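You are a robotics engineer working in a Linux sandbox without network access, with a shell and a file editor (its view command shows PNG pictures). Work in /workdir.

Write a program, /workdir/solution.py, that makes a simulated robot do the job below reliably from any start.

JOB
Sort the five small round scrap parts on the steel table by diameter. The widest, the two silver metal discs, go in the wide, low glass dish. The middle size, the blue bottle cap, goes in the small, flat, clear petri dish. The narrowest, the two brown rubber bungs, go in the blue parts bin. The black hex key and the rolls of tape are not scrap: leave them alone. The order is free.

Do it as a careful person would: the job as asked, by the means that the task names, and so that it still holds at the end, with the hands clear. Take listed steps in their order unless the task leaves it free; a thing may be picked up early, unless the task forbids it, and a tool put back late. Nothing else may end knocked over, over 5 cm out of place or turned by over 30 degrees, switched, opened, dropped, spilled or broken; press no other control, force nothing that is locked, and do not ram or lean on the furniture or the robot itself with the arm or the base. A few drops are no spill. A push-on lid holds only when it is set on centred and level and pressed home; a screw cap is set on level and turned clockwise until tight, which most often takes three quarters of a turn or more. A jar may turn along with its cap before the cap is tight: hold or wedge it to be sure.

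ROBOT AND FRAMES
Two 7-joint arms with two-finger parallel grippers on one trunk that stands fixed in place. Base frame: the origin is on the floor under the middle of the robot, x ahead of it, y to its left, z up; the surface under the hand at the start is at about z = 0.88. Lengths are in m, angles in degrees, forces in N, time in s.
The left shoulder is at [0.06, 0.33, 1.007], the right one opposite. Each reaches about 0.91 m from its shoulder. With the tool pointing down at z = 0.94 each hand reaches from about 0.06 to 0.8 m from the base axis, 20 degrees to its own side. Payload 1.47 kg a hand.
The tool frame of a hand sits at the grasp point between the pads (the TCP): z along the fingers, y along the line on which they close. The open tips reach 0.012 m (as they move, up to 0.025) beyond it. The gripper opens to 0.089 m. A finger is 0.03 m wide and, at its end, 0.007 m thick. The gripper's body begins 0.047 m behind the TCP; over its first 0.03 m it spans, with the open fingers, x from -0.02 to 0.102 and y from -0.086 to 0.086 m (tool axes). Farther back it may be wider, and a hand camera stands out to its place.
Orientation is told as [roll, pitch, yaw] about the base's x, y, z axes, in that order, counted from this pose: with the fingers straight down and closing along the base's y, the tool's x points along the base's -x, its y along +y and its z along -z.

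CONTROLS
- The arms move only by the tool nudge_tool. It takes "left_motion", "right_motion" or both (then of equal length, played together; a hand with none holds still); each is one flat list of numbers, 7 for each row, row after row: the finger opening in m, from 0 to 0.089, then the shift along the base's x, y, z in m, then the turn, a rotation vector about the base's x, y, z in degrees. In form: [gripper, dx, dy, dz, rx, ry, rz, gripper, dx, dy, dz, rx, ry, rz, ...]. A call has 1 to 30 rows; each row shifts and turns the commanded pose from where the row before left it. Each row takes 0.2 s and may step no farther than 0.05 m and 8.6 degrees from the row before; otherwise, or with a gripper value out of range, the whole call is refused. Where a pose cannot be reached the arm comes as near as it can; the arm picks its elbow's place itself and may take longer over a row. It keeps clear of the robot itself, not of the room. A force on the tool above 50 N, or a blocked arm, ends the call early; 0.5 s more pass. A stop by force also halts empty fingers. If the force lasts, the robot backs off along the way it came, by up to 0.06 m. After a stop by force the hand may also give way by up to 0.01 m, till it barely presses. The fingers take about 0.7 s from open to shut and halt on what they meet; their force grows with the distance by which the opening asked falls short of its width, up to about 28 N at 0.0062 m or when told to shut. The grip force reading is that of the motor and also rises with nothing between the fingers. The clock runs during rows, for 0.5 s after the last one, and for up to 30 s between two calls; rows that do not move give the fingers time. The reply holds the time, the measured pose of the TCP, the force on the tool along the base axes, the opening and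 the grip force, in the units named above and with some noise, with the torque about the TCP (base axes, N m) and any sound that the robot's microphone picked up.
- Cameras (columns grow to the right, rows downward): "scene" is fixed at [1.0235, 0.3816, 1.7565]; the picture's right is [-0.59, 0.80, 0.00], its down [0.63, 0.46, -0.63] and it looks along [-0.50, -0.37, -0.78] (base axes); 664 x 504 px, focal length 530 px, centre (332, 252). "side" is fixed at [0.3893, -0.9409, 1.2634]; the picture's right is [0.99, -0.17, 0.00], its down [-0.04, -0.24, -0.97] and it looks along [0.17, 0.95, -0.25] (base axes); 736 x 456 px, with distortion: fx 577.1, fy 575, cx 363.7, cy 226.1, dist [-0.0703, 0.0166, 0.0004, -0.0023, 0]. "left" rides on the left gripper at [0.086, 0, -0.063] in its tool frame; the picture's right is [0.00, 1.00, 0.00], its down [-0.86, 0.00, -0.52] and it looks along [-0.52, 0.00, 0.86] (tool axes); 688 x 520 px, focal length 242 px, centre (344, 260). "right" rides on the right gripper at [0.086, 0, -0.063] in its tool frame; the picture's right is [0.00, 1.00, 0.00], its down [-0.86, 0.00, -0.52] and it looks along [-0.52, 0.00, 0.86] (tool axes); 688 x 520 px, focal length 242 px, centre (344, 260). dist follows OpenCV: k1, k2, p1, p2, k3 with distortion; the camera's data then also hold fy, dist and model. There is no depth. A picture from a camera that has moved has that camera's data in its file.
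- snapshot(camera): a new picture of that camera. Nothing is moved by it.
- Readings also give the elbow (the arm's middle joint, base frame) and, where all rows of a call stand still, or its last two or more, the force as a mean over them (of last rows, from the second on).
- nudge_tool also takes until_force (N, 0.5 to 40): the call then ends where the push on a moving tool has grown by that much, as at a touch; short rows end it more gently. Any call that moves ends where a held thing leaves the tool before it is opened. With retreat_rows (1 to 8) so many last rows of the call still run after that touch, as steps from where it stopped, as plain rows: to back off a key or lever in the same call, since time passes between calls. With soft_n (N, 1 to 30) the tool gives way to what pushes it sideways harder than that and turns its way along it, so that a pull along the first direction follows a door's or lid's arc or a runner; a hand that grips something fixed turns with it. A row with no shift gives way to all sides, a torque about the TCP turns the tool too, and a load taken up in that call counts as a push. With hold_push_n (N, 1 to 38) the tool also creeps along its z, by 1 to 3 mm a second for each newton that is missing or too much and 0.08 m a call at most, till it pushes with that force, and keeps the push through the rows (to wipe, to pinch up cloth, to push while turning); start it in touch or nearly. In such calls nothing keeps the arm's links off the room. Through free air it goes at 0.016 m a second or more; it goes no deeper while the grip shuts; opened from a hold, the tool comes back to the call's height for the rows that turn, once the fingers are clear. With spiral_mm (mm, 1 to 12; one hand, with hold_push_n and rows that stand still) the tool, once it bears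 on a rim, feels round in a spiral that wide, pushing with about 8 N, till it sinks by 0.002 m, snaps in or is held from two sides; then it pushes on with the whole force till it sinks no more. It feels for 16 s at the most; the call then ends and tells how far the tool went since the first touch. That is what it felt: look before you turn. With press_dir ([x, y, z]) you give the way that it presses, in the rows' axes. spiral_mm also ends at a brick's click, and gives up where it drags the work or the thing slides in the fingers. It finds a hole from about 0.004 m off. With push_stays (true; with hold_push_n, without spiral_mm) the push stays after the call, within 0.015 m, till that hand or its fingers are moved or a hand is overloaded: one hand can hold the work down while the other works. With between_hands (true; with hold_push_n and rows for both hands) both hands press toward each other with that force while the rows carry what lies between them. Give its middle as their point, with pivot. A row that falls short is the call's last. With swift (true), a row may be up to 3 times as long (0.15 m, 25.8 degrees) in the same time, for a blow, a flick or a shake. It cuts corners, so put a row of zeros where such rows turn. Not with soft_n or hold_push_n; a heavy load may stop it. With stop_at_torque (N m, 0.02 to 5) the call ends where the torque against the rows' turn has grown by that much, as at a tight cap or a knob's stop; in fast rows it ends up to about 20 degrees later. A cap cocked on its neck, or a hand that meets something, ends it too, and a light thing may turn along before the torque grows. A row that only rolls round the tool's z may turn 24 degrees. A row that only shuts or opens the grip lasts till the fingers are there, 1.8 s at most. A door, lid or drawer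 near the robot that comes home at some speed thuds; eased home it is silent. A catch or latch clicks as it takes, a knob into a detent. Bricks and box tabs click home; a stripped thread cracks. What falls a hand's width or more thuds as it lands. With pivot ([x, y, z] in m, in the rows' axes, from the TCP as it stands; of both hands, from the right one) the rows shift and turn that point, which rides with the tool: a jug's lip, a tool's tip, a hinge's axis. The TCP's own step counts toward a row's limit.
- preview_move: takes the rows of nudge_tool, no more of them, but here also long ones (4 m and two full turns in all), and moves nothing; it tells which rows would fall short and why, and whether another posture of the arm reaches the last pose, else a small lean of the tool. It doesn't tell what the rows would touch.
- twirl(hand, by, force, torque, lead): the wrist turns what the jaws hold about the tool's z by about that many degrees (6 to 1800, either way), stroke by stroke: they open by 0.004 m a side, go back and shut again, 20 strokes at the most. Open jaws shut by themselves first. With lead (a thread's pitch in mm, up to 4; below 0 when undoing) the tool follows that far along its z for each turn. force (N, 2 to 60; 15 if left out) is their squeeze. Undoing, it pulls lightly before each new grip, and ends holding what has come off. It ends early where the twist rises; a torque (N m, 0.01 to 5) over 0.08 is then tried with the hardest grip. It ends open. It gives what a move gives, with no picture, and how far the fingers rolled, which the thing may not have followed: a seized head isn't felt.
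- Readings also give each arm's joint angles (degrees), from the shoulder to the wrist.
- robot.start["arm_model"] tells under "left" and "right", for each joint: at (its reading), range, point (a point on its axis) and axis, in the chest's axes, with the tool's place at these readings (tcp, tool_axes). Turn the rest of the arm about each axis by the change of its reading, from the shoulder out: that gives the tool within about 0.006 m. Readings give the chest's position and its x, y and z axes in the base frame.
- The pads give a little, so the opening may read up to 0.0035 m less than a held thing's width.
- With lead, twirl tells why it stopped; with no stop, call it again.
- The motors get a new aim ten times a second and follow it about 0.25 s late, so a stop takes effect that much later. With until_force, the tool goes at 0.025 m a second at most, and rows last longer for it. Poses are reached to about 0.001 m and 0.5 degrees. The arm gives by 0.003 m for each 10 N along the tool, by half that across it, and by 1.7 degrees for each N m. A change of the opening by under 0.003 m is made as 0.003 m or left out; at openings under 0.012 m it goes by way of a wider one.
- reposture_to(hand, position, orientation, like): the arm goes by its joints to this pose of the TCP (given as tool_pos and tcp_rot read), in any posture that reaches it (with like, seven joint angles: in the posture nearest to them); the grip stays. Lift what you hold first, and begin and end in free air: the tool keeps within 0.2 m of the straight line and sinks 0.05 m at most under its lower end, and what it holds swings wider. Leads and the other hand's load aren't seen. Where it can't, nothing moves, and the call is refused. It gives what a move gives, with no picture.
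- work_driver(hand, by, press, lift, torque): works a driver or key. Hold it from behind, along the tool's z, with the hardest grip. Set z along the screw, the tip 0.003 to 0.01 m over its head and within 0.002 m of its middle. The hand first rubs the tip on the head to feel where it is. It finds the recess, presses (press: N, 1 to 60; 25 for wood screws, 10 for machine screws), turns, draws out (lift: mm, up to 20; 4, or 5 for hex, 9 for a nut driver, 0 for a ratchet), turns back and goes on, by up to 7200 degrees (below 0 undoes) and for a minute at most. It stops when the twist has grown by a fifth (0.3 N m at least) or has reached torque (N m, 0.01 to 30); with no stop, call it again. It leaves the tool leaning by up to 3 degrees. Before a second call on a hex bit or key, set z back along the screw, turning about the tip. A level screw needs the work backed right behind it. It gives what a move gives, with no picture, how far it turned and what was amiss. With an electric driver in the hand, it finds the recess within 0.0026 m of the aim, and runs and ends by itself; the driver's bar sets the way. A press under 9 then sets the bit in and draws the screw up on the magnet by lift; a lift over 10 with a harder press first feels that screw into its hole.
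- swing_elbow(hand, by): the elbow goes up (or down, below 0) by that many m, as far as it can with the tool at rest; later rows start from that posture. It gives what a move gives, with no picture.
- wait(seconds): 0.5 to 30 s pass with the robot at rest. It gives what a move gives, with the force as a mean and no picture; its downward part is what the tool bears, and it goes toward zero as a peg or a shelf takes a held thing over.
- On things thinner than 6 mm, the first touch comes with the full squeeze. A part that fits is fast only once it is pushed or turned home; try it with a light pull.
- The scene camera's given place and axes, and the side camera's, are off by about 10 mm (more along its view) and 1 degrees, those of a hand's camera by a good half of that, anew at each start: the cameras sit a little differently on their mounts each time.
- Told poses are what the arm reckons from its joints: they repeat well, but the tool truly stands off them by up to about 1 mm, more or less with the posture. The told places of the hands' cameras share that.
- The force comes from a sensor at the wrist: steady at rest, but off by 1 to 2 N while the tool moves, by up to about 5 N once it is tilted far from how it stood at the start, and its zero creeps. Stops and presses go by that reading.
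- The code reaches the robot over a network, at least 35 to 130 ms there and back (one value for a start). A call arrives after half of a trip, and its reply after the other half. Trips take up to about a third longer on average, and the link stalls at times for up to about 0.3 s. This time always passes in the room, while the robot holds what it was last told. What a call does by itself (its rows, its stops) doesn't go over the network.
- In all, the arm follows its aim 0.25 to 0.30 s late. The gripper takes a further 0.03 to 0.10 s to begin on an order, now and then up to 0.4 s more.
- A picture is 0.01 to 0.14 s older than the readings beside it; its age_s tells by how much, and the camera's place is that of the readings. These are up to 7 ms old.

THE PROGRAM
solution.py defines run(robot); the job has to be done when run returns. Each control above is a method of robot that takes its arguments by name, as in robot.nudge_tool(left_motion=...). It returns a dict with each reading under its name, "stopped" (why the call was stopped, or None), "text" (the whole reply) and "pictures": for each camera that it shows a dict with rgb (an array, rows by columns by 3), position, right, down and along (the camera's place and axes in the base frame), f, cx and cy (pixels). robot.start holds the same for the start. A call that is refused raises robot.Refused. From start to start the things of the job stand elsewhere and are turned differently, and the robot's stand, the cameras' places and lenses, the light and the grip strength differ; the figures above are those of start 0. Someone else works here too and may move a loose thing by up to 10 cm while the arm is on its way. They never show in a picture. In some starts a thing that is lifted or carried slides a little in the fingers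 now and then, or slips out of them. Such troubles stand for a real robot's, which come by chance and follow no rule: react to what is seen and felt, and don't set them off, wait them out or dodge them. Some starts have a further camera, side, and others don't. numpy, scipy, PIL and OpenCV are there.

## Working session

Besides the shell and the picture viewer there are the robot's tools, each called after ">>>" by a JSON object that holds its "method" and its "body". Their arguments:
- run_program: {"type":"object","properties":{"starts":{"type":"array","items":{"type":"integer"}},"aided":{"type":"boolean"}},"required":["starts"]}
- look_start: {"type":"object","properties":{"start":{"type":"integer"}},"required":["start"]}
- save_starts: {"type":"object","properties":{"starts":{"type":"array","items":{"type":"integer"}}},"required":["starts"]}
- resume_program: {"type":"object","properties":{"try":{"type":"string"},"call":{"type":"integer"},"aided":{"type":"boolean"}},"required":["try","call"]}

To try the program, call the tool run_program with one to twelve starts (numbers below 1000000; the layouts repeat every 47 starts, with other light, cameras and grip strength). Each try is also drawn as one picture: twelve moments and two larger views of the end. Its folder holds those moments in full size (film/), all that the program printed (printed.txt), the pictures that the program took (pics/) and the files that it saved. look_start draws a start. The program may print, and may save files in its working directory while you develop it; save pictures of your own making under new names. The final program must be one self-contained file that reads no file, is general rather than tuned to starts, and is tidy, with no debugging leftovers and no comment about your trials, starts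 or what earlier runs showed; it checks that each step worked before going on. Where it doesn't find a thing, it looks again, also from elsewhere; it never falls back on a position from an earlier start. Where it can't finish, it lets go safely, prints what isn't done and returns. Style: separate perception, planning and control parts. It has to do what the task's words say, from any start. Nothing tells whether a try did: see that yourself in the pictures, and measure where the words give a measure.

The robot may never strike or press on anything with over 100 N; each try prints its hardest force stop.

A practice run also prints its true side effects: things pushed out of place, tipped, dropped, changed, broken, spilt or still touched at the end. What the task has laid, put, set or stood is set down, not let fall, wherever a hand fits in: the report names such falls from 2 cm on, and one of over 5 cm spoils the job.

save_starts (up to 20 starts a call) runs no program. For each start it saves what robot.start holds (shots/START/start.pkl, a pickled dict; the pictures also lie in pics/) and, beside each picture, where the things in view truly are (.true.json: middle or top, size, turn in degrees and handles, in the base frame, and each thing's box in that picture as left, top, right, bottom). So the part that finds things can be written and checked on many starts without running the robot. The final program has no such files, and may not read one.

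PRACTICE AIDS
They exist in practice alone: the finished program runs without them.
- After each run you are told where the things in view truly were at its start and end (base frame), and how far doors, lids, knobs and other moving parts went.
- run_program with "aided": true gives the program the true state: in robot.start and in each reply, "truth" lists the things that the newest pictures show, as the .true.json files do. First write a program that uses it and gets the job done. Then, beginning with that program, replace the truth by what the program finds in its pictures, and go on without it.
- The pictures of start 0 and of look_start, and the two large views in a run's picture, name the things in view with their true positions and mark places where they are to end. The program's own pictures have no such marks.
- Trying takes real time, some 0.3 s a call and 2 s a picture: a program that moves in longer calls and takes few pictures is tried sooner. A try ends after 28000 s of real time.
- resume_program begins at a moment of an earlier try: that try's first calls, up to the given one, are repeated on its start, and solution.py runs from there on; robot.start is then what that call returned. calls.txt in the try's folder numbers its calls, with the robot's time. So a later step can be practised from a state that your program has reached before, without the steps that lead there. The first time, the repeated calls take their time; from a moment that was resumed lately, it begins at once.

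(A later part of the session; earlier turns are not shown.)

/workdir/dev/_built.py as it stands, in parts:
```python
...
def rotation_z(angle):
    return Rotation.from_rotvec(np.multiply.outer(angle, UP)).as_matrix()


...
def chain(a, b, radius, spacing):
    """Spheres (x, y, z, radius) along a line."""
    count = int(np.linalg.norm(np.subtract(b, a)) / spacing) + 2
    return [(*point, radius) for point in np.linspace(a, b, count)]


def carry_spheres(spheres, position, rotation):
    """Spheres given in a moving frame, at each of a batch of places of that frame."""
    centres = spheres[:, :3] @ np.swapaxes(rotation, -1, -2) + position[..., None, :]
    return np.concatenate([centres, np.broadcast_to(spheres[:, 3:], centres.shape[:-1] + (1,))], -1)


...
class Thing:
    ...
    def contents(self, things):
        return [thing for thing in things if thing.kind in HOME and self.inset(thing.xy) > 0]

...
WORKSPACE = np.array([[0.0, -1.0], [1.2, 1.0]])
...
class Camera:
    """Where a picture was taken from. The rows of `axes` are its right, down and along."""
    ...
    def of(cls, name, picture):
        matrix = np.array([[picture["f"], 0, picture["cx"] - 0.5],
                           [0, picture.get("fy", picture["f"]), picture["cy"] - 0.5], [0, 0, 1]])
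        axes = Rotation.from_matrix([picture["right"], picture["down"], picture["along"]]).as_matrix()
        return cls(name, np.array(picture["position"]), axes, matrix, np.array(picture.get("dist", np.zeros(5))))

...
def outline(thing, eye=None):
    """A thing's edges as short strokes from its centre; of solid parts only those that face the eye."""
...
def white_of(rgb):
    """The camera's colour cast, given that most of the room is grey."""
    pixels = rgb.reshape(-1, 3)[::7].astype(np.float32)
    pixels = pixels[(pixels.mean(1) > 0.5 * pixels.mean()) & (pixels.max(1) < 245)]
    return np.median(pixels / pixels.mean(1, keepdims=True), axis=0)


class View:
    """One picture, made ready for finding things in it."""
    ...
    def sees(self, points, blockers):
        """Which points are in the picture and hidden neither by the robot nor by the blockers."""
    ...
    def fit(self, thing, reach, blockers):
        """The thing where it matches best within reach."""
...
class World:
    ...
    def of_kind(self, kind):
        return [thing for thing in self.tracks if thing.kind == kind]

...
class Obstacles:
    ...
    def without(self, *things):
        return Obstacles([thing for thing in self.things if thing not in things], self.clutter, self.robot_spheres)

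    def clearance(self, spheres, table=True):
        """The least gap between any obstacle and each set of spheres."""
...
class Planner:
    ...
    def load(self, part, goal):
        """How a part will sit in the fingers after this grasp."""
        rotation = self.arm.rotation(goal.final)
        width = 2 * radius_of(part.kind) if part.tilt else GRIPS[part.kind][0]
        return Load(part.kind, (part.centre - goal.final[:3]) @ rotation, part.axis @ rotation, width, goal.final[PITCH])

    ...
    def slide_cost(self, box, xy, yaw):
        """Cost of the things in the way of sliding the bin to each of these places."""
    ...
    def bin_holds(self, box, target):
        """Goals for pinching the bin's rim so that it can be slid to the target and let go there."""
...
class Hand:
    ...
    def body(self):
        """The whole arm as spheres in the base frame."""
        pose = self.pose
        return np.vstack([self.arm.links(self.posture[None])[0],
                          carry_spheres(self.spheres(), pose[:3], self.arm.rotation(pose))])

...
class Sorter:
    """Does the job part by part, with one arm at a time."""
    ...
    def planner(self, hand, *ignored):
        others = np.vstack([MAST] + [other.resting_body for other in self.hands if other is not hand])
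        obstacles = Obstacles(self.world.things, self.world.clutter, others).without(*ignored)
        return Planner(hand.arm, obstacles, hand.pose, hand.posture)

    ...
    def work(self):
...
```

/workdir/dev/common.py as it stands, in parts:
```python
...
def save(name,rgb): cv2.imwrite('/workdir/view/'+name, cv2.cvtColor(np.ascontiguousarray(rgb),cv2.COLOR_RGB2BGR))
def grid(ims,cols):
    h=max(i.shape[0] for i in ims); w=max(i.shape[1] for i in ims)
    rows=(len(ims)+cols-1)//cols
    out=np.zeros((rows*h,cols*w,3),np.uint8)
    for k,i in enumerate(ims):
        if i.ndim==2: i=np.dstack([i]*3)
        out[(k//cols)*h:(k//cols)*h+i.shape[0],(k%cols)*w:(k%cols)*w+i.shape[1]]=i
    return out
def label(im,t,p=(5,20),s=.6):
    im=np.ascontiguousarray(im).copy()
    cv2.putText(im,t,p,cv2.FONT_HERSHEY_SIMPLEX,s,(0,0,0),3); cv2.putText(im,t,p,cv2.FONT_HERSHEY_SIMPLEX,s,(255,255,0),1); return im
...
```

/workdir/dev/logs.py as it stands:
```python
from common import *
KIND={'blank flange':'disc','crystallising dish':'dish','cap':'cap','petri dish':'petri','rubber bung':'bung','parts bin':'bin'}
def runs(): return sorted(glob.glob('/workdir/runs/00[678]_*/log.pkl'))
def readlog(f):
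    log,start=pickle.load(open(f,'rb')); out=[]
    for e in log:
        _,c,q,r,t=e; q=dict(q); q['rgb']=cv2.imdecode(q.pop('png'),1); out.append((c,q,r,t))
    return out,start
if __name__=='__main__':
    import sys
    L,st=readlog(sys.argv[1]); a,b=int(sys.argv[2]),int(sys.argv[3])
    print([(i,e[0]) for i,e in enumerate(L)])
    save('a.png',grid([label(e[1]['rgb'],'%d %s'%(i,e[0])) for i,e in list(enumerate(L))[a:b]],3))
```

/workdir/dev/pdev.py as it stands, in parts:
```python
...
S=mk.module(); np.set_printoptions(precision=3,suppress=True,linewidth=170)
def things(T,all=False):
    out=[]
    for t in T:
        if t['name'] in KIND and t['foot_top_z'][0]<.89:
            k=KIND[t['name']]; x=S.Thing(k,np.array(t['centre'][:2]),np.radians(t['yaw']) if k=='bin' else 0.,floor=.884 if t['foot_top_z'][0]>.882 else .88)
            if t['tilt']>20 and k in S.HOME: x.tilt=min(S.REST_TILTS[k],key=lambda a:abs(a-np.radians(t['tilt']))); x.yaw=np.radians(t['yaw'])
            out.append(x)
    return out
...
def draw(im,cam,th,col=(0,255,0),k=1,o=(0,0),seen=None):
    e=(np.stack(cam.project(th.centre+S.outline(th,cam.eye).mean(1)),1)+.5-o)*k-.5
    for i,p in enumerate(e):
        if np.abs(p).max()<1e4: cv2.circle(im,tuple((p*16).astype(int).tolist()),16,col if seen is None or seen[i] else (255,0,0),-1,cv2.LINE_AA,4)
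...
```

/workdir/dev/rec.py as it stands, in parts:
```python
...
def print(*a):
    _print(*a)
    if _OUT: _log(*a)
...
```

View /workdir/view/a.png

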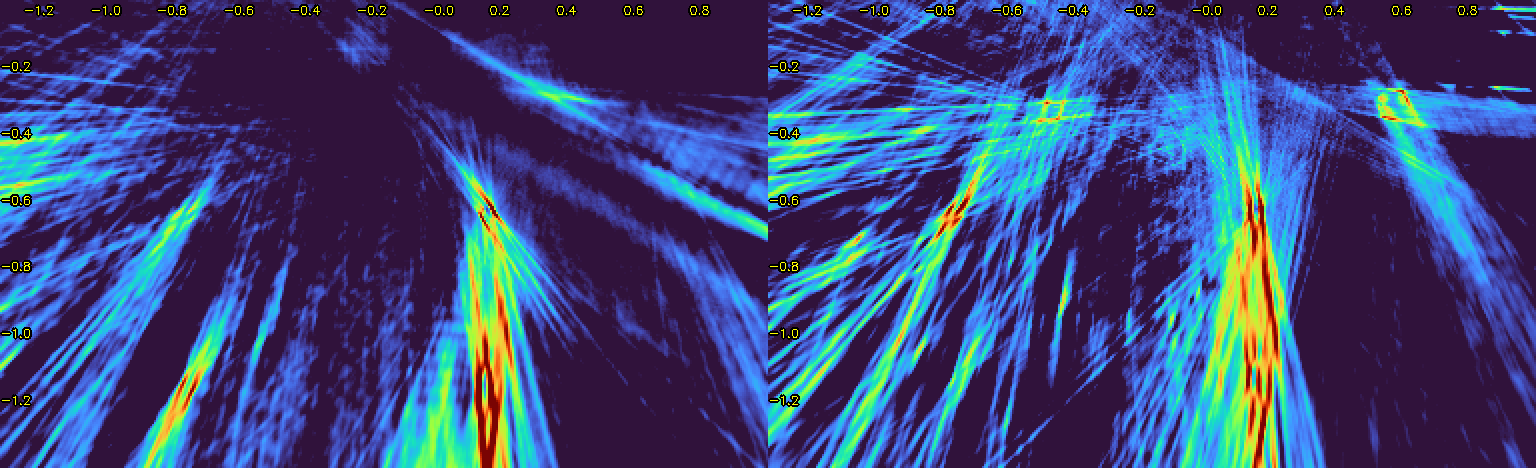

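```bash
cd /workdir/runs; grep -n -B14 -A12 "closed to 0" 009_start15/trace.txt | cut -c1-290; grep -A12 "no hand can" 009_start15/trace.txt | cut -c1-290 | tail -13
```

```text
38-search  cpu 14
39-best_transfer disc(0.667,-0.420) dish(0.475,-0.269) cpu 14
40-  -> ('right', np.float64(0.4), 0, 0)
41-take right disc(0.667,-0.420) -0.0 cpu 15
42-  #22 nudge r n3 g0.055 t50 [0.1852, -0.5884, 1.0792] [-37, -40, -18, 131, -12, 88, 14] gap 0.0548 F [-0.3, -0.7, -0.4]  
43-  #23 nudge r n16 g0.055 t53 [0.6667, -0.4216, 1.0798] [-8, 32, -1, 54, 1, 93, -8] gap 0.0548 F [-0.5, -0.7, -0.2]  
44-  #24 nudge r n3 g0.055 t55 [0.6661, -0.4194, 0.9826] [-7, 28, -1, 76, 0, 76, -8] gap 0.0548 F [-0.2, -0.3, 0.0]  
45-  #25 nudge r n1 g0.050 t56 [0.6662, -0.4195, 0.9831] [-7, 28, -1, 76, 0, 76, -8] gap 0.0499 F [-0.5, -0.3, 0.0]  
46-  #26 snap right pic 11
47-  seen bung(0.436,-0.626) *disc(0.666,-0.421) dish(0.475,-0.269) bin(0.660,-0.587,253,0) *disc(0.670,-0.300) petri(0.185,-0.590) bung(0.039,-0.738,189,99) cap(0.185,-0.588)
48-enter goal c0.2 d0 [ 0.666 -0.421  0.913] [8. 0. 0.] cpu 16
49-  #27 nudge r n7 g0.050 F t60 [0.6668, -0.4205, 0.9131] [-8, 31, -1, 84, 1, 66, -8] gap 0.0499 F [-0.8, -0.2, 0.3]  
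50-  #28 nudge r n1 g0.000 t61 [0.6666, -0.421, 0.9131] [-8, 31, -1, 84, 1, 66, -8] gap 0.0 F [-0.6, -0.3, 0.1]  
51-  #29 nudge r n1 g0.050 t62 [0.6666, -0.421, 0.9131] [-8, 31, -1, 84, 1, 66, -8] gap 0.0496 F [-0.7, -0.3, 0.1]  
52:Trouble: the fingers closed to 0 mm on the disc.
53-recover cpu 16
54-  #30 nudge r n2 g0.050 t63 [0.6663, -0.4206, 0.9286] [-8, 30, -1, 83, 1, 67, -8] gap 0.0496 F [-0.2, -0.8, -0.3]  
55-  #31 nudge r n4 g0.050 t64 [0.6662, -0.4209, 0.9838] [-8, 29, -1, 75, 0, 76, -8] gap 0.0496 F [-0.1, -0.5, -0.1]  
56-survey cpu 16
57-  #32 nudge r n14 g0.050 t68 [0.3962, -0.5275, 1.3496] [-21, -40, -5, 110, -7, 60, 5] gap 0.0496 F [-0.1, -0.8, -0.9]  
58-  #33 snap scene pic 12
59-  #34 snap right pic 13
60-  #35 snap left pic 14
61-  #36 snap side pic 15
62-  seen *bung(0.435,-0.627) *dish(0.474,-0.269) *bin(0.660,-0.587,253,0) *disc(0.669,-0.300) *petri(0.185,-0.590) *bung(0.039,-0.739,184,99) *cap(0.186,-0.588) *disc(0.845,-0.792,150,132)
63-sort disc(0.669,-0.300) cpu 21
64-search  cpu 21
Trouble: no hand can get at the disc.
recover cpu 25
survey cpu 25
  #52 nudge r n12 g0.040 t107 [0.4051, -0.5099, 1.3498] [0, -41, -13, 110, -22, 63, 15] gap 0.0404 F [-0.3, -0.8, -1.0]  
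  #53 snap scene pic 19
  #54 snap right pic 20
  #55 snap left pic 21
  #56 snap side pic 22
  seen *bung(0.435,-0.627) *dish(0.474,-0.270) *bin(0.659,-0.587,253,0) *petri(0.185,-0.591) *bung(0.038,-0.739,183,99) *cap(0.186,-0.587) *disc(0.502,-0.301) *disc(0.590,-0.370)
sort disc(0.590,-0.370) cpu 29
search  cpu 29
best_transfer disc(0.590,-0.370) dish(0.474,-0.270) cpu 29
  -> ('right', np.float64(0.8), 0, 0)
```

```bash
cd /workdir/runs; grep -n -B12 -A10 "closed to 0" 009_start16/trace.txt | cut -c1-290 | grep -v "snap"; grep -B8 -A8 "slipped" 009_start16/trace.txt | cut -c1-290
```

```text
46-  #25 repos l n0 g0.000 t60 [0.5384, -0.0584, 1.0311] [63, 25, -34, 80, 20, 73, -40] gap 0.0548 F [0.0, -0.3, 0.5]  
47-  #26 repos l n0 g0.000 t62 [0.5389, -0.0587, 1.0311] [81, 36, -64, 78, 39, 80, -51] gap 0.0548 F [0.1, 0.2, 0.2]  
48-  #27 repos l n0 g0.000 t63 [0.5383, -0.0593, 1.0309] [85, 47, -80, 76, 53, 88, -56] gap 0.0548 F [-0.2, 0.1, 0.3]  
49-  #28 nudge l n9 g0.055 t65 [0.6503, 0.2274, 1.0302] [54, 49, -80, 70, 49, 96, -54] gap 0.0548 F [-0.1, 0.0, -0.2]  
50-  #29 nudge l n2 g0.055 t66 [0.6499, 0.2272, 0.9839] [57, 51, -79, 78, 50, 89, -55] gap 0.0548 F [-0.1, 0.3, 0.5]  
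51-  #30 nudge l n1 g0.050 t67 [0.6495, 0.2266, 0.9846] [57, 51, -79, 78, 50, 90, -55] gap 0.05 F [0.1, 0.2, 0.3]  
53-  seen bung(0.391,-0.041) bung(0.494,-0.447) bin(0.780,-0.073,-3,0) *disc(0.650,0.226) *disc(0.664,0.099) petri(0.475,-0.271) *dish(0.490,0.110) cap(0.475,-0.274)
54-enter goal c0.8 d0 [0.65  0.226 0.913] [-29.   0.   0.] cpu 16
55-  #32 nudge l n7 g0.050 F t71 [0.6497, 0.2259, 0.9133] [59, 56, -77, 85, 54, 83, -58] gap 0.05 F [0.0, 0.4, 0.1]  
56-  #33 nudge l n1 g0.000 t72 [0.6496, 0.226, 0.9133] [59, 56, -77, 85, 54, 83, -58] gap 0.0 F [0.0, 0.6, 0.3]  
57-  #34 nudge l n1 g0.050 t74 [0.6496, 0.226, 0.9133] [59, 56, -77, 85, 54, 83, -58] gap 0.0496 F [-0.2, 0.1, 0.0]  
58:Trouble: the fingers closed to 0 mm on the disc.
59-recover cpu 16
60-  #35 nudge l n2 g0.050 t74 [0.6499, 0.2261, 0.9285] [59, 55, -78, 84, 54, 84, -58] gap 0.0496 F [-0.1, 0.3, -0.2]  
61-  #36 nudge l n4 g0.050 t76 [0.6493, 0.2265, 0.983] [58, 52, -80, 78, 51, 90, -56] gap 0.0496 F [-0.2, 0.5, 0.2]  
62-survey cpu 16
63-  #37 nudge l n6 g0.050 t78 [0.6103, 0.2331, 1.1662] [44, 41, -79, 48, 45, 114, -48] gap 0.0496 F [0.1, 0.4, -0.2]  
64-  #38 nudge l n8 g0.050 t81 [0.4499, 0.2951, 1.3497] [107, 37, -156, 98, 67, 104, -68] gap 0.0496 F [-0.4, 0.1, 0.0]  
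65-  #39 nudge l n1 g0.050 t83 [0.4482, 0.297, 1.3508] [107, 38, -156, 98, 68, 104, -68] gap 0.0496 F [0.0, 0.3, 0.3]  
  #44 nudge l n14 g0.050 t93 [0.6637, 0.0979, 0.9841] [54, 62, -82, 56, 62, 100, -14] gap 0.0496 F [-0.1, 0.2, 0.1]  
  #45 snap left pic 16
  seen bung(0.390,-0.042) bung(0.494,-0.448) bin(0.780,-0.074,-3,0) *disc(0.663,0.098) petri(0.475,-0.272) dish(0.491,0.109) cap(0.475,-0.273) disc(0.588,0.234)
enter goal c0.1 d0 [0.663 0.098 0.913] [10.  0.  0.] cpu 23
  #46 nudge l n7 g0.050 F t97 [0.6629, 0.0985, 0.9136] [60, 67, -83, 68, 66, 92, -18] gap 0.0496 F [-0.2, 0.0, 0.4]  
  #47 nudge l n1 g0.000 t98 [0.6629, 0.0985, 0.9135] [60, 67, -83, 68, 66, 92, -18] gap 0.0237 F [-0.2, 0.2, 0.6]  
  #48 nudge l n1 g0.000 t99 [0.6635, 0.099, 0.9282] [59, 66, -83, 66, 65, 93, -17] gap 0.0237 F [-0.1, 0.0, -1.0]  
  #49 nudge l n4 g0.000 t101 [0.6623, 0.0983, 0.9776] [56, 62, -83, 59, 62, 99, -14] gap 0.0 F [-0.2, 0.2, 0.0] stopped in row 4 (left hand): the held thing left the tool; the commanded pose is now the measured one 
Trouble: the disc slipped out of the fingers.
recover cpu 23
  #50 nudge l n1 g0.047 t102 [0.6624, 0.0985, 0.9778] [56, 62, -83, 59, 62, 99, -14] gap 0.0474 F [-0.2, 0.3, -0.1]  
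survey cpu 23
  #51 nudge l n14 g0.047 t106 [0.4477, 0.2963, 1.3502] [111, 37, -158, 98, 66, 102, -67] gap 0.0474 F [-0.2, 0.3, -0.1]  
  #52 snap scene pic 17
  #53 snap right pic 18
  #54 snap left pic 19
  #55 snap side pic 20
```

```bash
cd /workdir/runs; grep -n -m1 -B32 -A3 "no steady" 009_start17/trace.txt | cut -c1-250 | sed 's/ bung([^)]*)//g; s/\*\?\(disc\|petri\|dish\|cap\)([^)]*)//g'; grep  -B9 -m1 "met the bin" 009_start17/trace.txt | cut -c1-290;  grep  -B5 -m1 "out of reach" 009_start17/trace.txt | cut -c1-290
```

```text
113-  #66 nudge l n2 g0.040 t128 [0.5422, 0.1391, 1.0871] [73, 18, -62, 84, 15, 89, -46] gap 0.0403 F [-0.2, -0.2, 0.0]  
114-  #67 nudge l n8 g0.040 t130 [0.7584, 0.0212, 1.0877] [35, 47, -40, 48, 57, 70, -54] gap 0.0403 F [0.1, 0.0, -0.4]  
115-  #68 nudge l n2 g0.040 t131 [0.7682, 0.0163, 1.0529] [36, 49, -38, 50, 57, 66, -56] gap 0.0403 F [0.1, -0.1, -0.2]  
116-  #69 snap left pic 17
117-  seen *bung(0.838,-0.250)   bin(0.872,-0.010,213,0) *bung(0.469,-0.052)   
118-look_closely [ 0.872 -0.01 ] cpu 27
119-  #70 nudge l n15 g0.040 t135 [0.4479, 0.2966, 1.3503] [42, -43, -25, 107, -5, 64, -16] gap 0.0403 F [0.1, -0.2, 0.0]  
120-  #71 nudge r n14 g0.089 t139 [0.7607, -0.0541, 1.0881] [23, 36, -2, 58, 2, 55, -1] gap 0.0887 F [-0.3, -0.3, -0.2]  
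121-  #72 snap right pic 18
122-  seen *bung(0.838,-0.250)   *bin(0.874,-0.012,213,0)   
123-  #73 nudge l n15 g0.040 t144 [0.7663, 0.0211, 1.0544] [38, 49, -44, 52, 62, 67, -59] gap 0.0403 F [-0.3, 0.0, 1.1]  
124-  #74 snap left pic 19
125-  seen *bung(0.840,-0.252)   bin(0.874,-0.012,213,0)   
126-look_closely [ 0.874 -0.012] cpu 29
127-  #75 nudge l n15 g0.040 t148 [0.4486, 0.2957, 1.3482] [44, -44, -26, 107, -8, 64, -14] gap 0.0403 F [0.3, -0.4, 0.0]  
128-  #76 snap right pic 20
129-  seen *bung(0.839,-0.251)   *bin(0.874,-0.012,213,0)   
130-  #77 nudge l n15 g0.040 t153 [0.7701, 0.0137, 1.0531] [39, 51, -46, 51, 65, 67, -58] gap 0.0403 F [0.2, -0.1, 0.0]  
131-  #78 snap left pic 21
132-  seen *bung(0.838,-0.250)   bin(0.874,-0.012,213,0)   
133-look_closely [ 0.874 -0.012] cpu 31
134-  #79 nudge l n15 g0.040 t157 [0.4482, 0.2954, 1.3505] [47, -45, -27, 107, -10, 64, -13] gap 0.0403 F [0.0, -0.7, 0.1]  
135-  #80 nudge r n1 g0.089 t158 [0.7627, -0.0563, 1.0881] [22, 37, -2, 57, 2, 56, -1] gap 0.0887 F [-0.5, -0.3, -0.1]  
136-  #81 snap right pic 22
137-  seen *bung(0.838,-0.250)   *bin(0.874,-0.012,213,0)   
138-  #82 nudge l n15 g0.040 t163 [0.7682, 0.0164, 1.055] [40, 51, -49, 51, 66, 68, -58] gap 0.0403 F [-0.2, 0.0, 0.2]  
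139-  #83 snap left pic 23
140-  seen *bung(0.839,-0.250)   bin(0.874,-0.012,213,0)   
141-look_closely [ 0.874 -0.012] cpu 32
142-  #84 nudge l n15 g0.040 t168 [0.4495, 0.2949, 1.349] [49, -45, -27, 106, -11, 65, -12] gap 0.0403 F [-0.1, -0.2, 0.3]  
143-  #85 snap right pic 24
144-  seen *bung(0.838,-0.250)   *bin(0.874,-0.013,213,0)   
145:Trouble: no steady way to the bin.
146-recover cpu 33
147-survey cpu 33
148-  #86 nudge r n14 g0.089 t172 [0.449, -0.2957, 1.3486] [13, -37, -12, 106, 16, 66, -30] gap 0.0887 F [-0.1, -0.3, -0.7]  
  #215 nudge r n14 g0.089 t471 [0.7639, -0.0559, 1.0897] [20, 37, 3, 56, -2, 56, 1] gap 0.0887 F [-0.5, -0.5, 0.1]  
  #216 snap right pic 89
  seen *bung(0.839,-0.250) *petri(0.632,-0.145) *dish(0.562,0.111) bung(0.470,-0.052) *cap(0.634,-0.145) disc(0.565,0.072) *disc(0.543,0.142) *bin(0.875,-0.012,213,0)
  #217 nudge l n14 g0.040 t475 [0.7568, 0.0223, 1.1143] [39, 48, -50, 47, 66, 74, -55] gap 0.04 F [-1.5, 5.2, 1.8]  
  #218 nudge l n2 g0.040 t476 [0.7707, 0.0083, 1.052] [40, 51, -48, 51, 67, 67, -59] gap 0.0403 F [-0.8, 2.0, 0.6]  
  #219 snap left pic 90
  seen *bung(0.840,-0.250) *petri(0.633,-0.146) dish(0.562,0.111) bung(0.470,-0.052) *cap(0.635,-0.145) disc(0.565,0.072) disc(0.543,0.142) *bin(0.876,-0.013,214,0)
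enter goal c0.7 d0 [ 0.783 -0.005  1.002] [-32.  38.   0.] cpu 102
  #220 nudge l n5 g0.040 F t478 [0.7734, 0.0069, 1.048] [39, 52, -47, 50, 67, 66, -58] gap 0.0403 F [-1.3, 0.6, 0.3] stopped in row 2 (left hand): the force on the tool changed by as much as was asked (hand on the other arm); the commanded pose now lies on the row's line, as far along as t
Trouble: the fingers met the bin's rim.
  #277 nudge l n2 g0.040 t611 [0.7721, 0.0127, 1.0598] [38, 51, -47, 50, 67, 68, -58] gap 0.0403 F [1.0, 3.5, 3.3]  
  #278 snap left pic 115
  seen *bung(0.837,-0.246) *petri(0.634,-0.144) dish(0.562,0.111) bung(0.469,-0.052) *cap(0.636,-0.143) disc(0.564,0.072) disc(0.543,0.142) bin(0.875,-0.013,213,0)
look_closely [ 0.875 -0.013] cpu 130
  #279 nudge l n15 g0.040 t616 [0.446, 0.2893, 1.3399] [47, -46, -26, 109, -11, 64, -11] gap 0.0403 F [0.3, -0.2, -0.3]  
Trouble: the left arm didn't arrive: out of reach.
```

```bash
cd /workdir/runs; grep -n -A60 "^draw_bin" 009_start19/trace.txt | grep -v "  #" | cut -c1-250 | head -20; grep -B4 -m1 "slid back" 009_start19/trace.txt | cut -c1-250; cd ../dev; cat > maps.py <<'E'
from pdev import *
import re
ims=[]
for f in sys.argv[1:]:
    calls,M=pickle.load(open('/workdir/runs/%s/calls.pkl'%f,'rb')); L,st=readlog('/workdir/runs/%s/log.pkl'%f)
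    for k in (1,-1):
        h=M[min(k,len(M)-1)].astype(np.float32); im=cv2.applyColorMap(np.where(h>0,40+215*np.sqrt(np.clip(h/.4,0,1)),0).astype(np.uint8),cv2.COLORMAP_TURBO)[...,::-1].copy(); im[h==0]=235
        im=cv2.resize(im,None,fx=2,fy=2,interpolation=0); px=lambda xy:((np.asarray(xy)-S.WORKSPACE[0])/.004+1)[...,::-1].astype(np.int32)
        T=[e for e in L if e[0]=='scene'][0 if k==1 else -1][3]
        for t in things(T or []):
            for p in px((t.centre+S.outline(t).mean(1))[:,:2]): cv2.circle(im,tuple(p.tolist()),1,(0,0,0),-1)
        for y in(.33,-.33): cv2.circle(im,tuple(px((.06,y)).tolist()),8,(255,0,255),-1)
        ims.append(label(im,f+' %d'%k))
save('a.png',grid(ims,4))
E
python maps.py 009_start19 009_start17 009_start15 009_start16
```

```text
152:draw_bin_closer bin(0.805,-0.172,9,0) bung(0.580,-0.541) cpu 30
153-slide_bin right bin(0.805,-0.172,9,0) [-0.074 -0.001] -0.019 cpu 32
158-  seen bung(0.580,-0.541) petri(0.478,-0.284) *bin(0.805,-0.174,9,0) dish(0.522,0.066) cap(0.477,-0.283) disc(0.560,0.087) disc(0.496,0.058) *bung(0.843,-0.190)
159-enter goal c1.0 d0 [ 0.774 -0.065  1.005] [-12.  24.   0.] cpu 33
170-  seen *bung(0.580,-0.541) petri(0.478,-0.284) *dish(0.522,0.066) *cap(0.477,-0.282) *disc(0.560,0.087) *disc(0.496,0.058) *bung(0.768,-0.200) *bin(0.730,-0.183,8,0)
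171-sort bung(0.580,-0.541) cpu 38
172-search  cpu 38
173-best_transfer bung(0.580,-0.541) bin(0.730,-0.183,8,0) cpu 38
174-  -> ('right', np.float64(1.0), 0, 0)
175-take right bung(0.580,-0.541) -0.0 cpu 39
181-  seen *bung(0.580,-0.543) petri(0.478,-0.284) dish(0.522,0.066) cap(0.477,-0.282) disc(0.560,0.087) disc(0.496,0.058) bung(0.768,-0.200) bin(0.730,-0.183,8,0)
182-enter goal c0.0 d0 [ 0.58  -0.543  0.915] [-15.   0.   0.] cpu 40
187-search  cpu 40
193-  seen petri(0.478,-0.284) dish(0.522,0.066) cap(0.477,-0.282) disc(0.560,0.087) disc(0.496,0.058) *bung(0.768,-0.200) *bin(0.730,-0.181,7,0)
194-set_down right goal c1.6 d0 [ 0.714 -0.159  0.923] [155.   0. -15.] 0.884 cpu 41
195-enter goal c1.6 d0 [ 0.714 -0.159  0.923] [155.   0. -15.] cpu 41
202-  seen petri(0.478,-0.284) dish(0.522,0.066) cap(0.477,-0.282) disc(0.560,0.087) disc(0.496,0.058) *bung(0.768,-0.201) *bin(0.730,-0.180,7,0) *bung(0.715,-0.150)
203-put_bin_back cpu 41
204-search  cpu 41
205-Trouble: the bin can't be slid back.
  #126 snap right pic 27
  seen petri(0.478,-0.284) dish(0.522,0.066) cap(0.477,-0.282) disc(0.560,0.087) disc(0.496,0.058) *bung(0.768,-0.201) *bin(0.730,-0.180,7,0) *bung(0.715,-0.150)
put_bin_back cpu 41
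search  cpu 41
Trouble: the bin can't be slid back.
```

View /workdir/view/a.png

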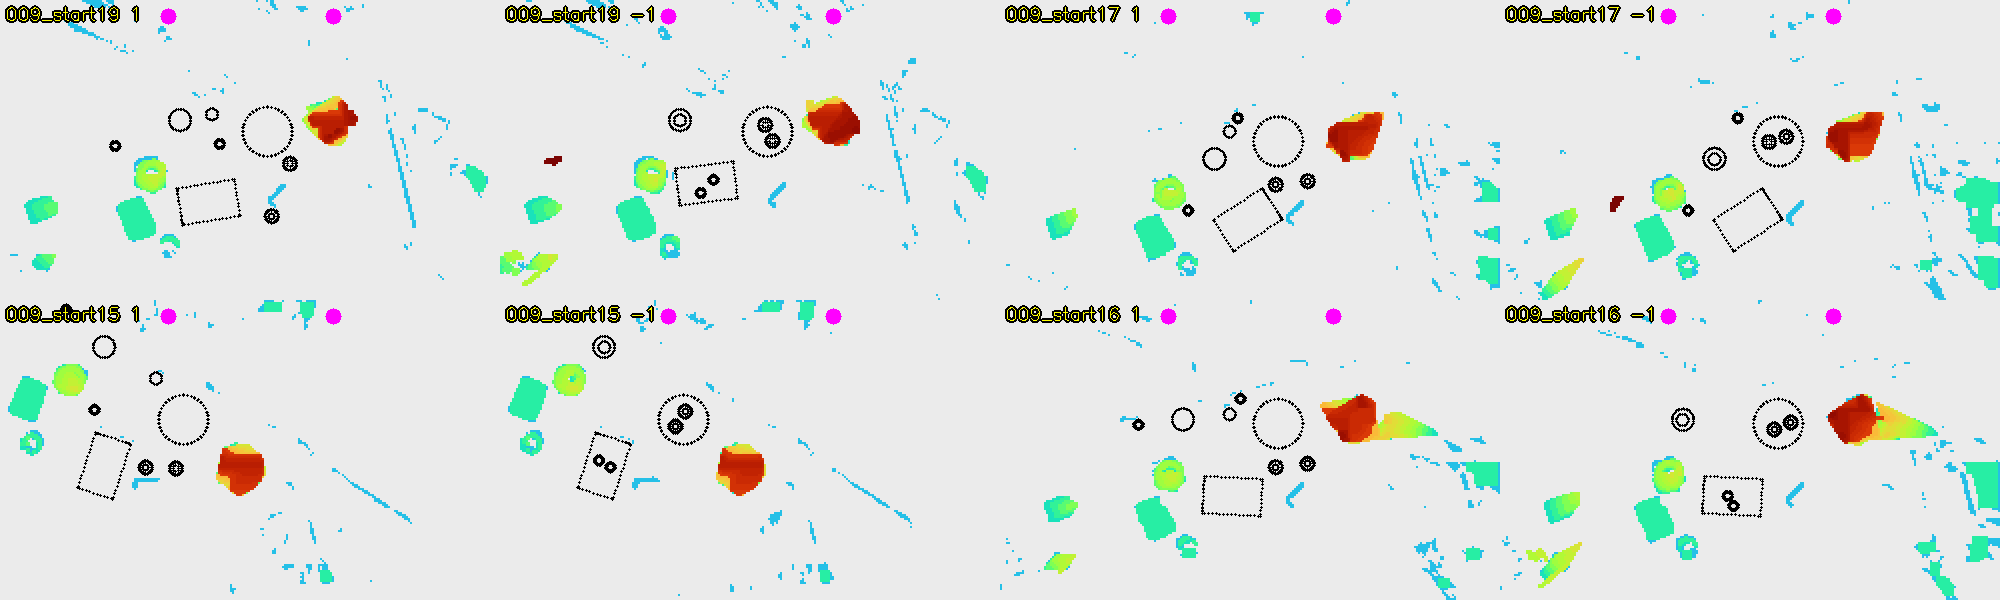

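```bash
cd /workdir/dev; cat mk.py; cat > rp.py <<'E'
# exact replay of a recorded try through the current code, up to a call
from pdev import *
class Stop(Exception): pass
class Replay:
    class Refused(Exception): pass
    def __init__(s,run,upto):
        s.L,st=readlog('/workdir/runs/%s/log.pkl'%run); s.calls,_=pickle.load(open('/workdir/runs/%s/calls.pkl'%run,'rb')); s.n=0; s.upto=upto
        s.start=dict(st); s.start['pictures']={e[0]:e[1] for e in s.L[:s.calls[0][3]]}
    def __getattr__(s,name):
        def g(**k):
            if s.n>=s.upto: raise Stop()
            nm,kk,r,i=s.calls[s.n]; s.n+=1
            if nm!=name: print('diverged at',s.n,nm,name); raise Stop()
            r=dict(r)
            if nm=='snapshot': r['pictures']={s.L[i][0]:s.L[i][1]}
            return r
        return g
def state(run,upto):
    r=Replay(run,upto); s=S.Sorter(r)
    try: s.work()
    except Stop: pass
    return s,r
E
cat > t7.py <<'E'
from rp import *
s,r=state('009_start19',126)
box=s.world.of_kind('bin')[0]; print(box,s.bin_shift,s.bin_turn)
places=[S.replace(box,xy=box.xy-k*s.bin_shift,yaw=box.yaw-k*s.bin_turn) for k in(1,.85,.7,.5)]
print(s.planner(s.hands[0]).slide_cost(box,np.array([p.xy for p in places]),np.array([p.yaw for p in places])))
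for p in places:
    for h in s.hands: print(h.side,[round(g.cost,1) for g in s.planner(h).bin_holds(box,p)][:3])
pickle.dump((s.world.things,s.world.clutter.heights),open('/tmp/s19.pkl','wb'))
corners = np.array([(-1, -1), (1, -1), (1, 1), (-1, 1), (-1, -1)]) * S.BIN_HALF
outline = np.array([sphere for a, b in zip(corners, corners[1:]) for sphere in S.chain((*a, 0.004), (*b, 0.004), 0.0, 0.02)[1:]])
O=s.planner(s.hands[0]).obstacles; O=O.without(box,*box.contents(O.things))
C=np.array([O.clearance(S.carry_spheres(outline,np.array([*(box.xy-k*s.bin_shift),.88]),S.rotation_z(box.yaw))[:,None],table=False) for k in np.linspace(0,1,9)])
print((C[:,C.min(0)<.02]*1e3).round())
E
python t7.py 2>&1 | tail -32
```

```text
import glob,sys,types
def source(skip=()): return ''.join(open(f).read() for f in sorted(glob.glob('/workdir/dev/src/*.py')) if not any(s in f for s in skip))
def module(skip=()):
    open('/workdir/dev/_built.py','w').write(source(skip))
    import importlib,_built; return importlib.reload(_built)
Trouble: the bin can't be slid back.
Thing(kind='bin', xy=array([ 0.73, -0.18]), yaw=np.float64(0.12568417733394033), tilt=0.0, floor=0.88) [-0.076 -0.009] -0.024554843335968357
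[110.843 110.925 111.008 110.843]
left [np.float64(1.7), np.float64(1.7), np.float64(1.7)]
right [np.float64(1.3), np.float64(1.3), np.float64(1.3)]
left [np.float64(1.6), np.float64(1.6), np.float64(1.6)]
right [np.float64(1.2), np.float64(1.2), np.float64(1.2)]
left [np.float64(1.5), np.float64(1.5), np.float64(1.5)]
right [np.float64(1.2), np.float64(1.2), np.float64(1.2)]
left [np.float64(0.8), np.float64(0.9), np.float64(0.9)]
right [np.float64(0.6), np.float64(0.6), np.float64(0.6)]
[[13.  9. 17. 14.]
 [12. 11. 25. 12.]
 [ 9. 17. 33. 13.]
 [11. 25. 42. 12.]
 [17. 34. 52.  9.]
 [25. 43. 61. 11.]
 [34. 52. 70. 17.]
 [43. 61. 80. 25.]
 [52. 71. 88. 34.]]
```

```bash
cd /workdir/dev; cat > t8.py <<'E'
from rp import *
L,st=readlog('/workdir/runs/009_start17/log.pkl'); ims=[]
for i in (17,18):
    c,p,r,T=L[i]; cam=S.Camera.of(c,p); v=S.View(cam,p['rgb'],S.white_of([e for e in L if e[0]==c][0][1]['rgb']),body(st,r)); b=[t for t in things(L[0][3]) if t.kind=='bin'][0]
    g=v.fit(b,.01,[]); print(g.match,g.share,g.weight,g.evidence,g.thing.xy-b.xy); im=p['rgb'].copy(); draw(im,cam,g.thing,seen=v.sees(g.thing.centre+S.outline(g.thing).mean(1),[g.thing])); ims.append(im)
save('a.png',grid(ims,2))
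E
python t8.py
```

```text
0.3617219626903534 0.7028985507246377 2.5 -0.3206950932741166 [-0.006  0.004]
0.8334643840789795 0.9710144927536232 2.400119294633694 0.8163646416437265 [ 0.009 -0.002]
```

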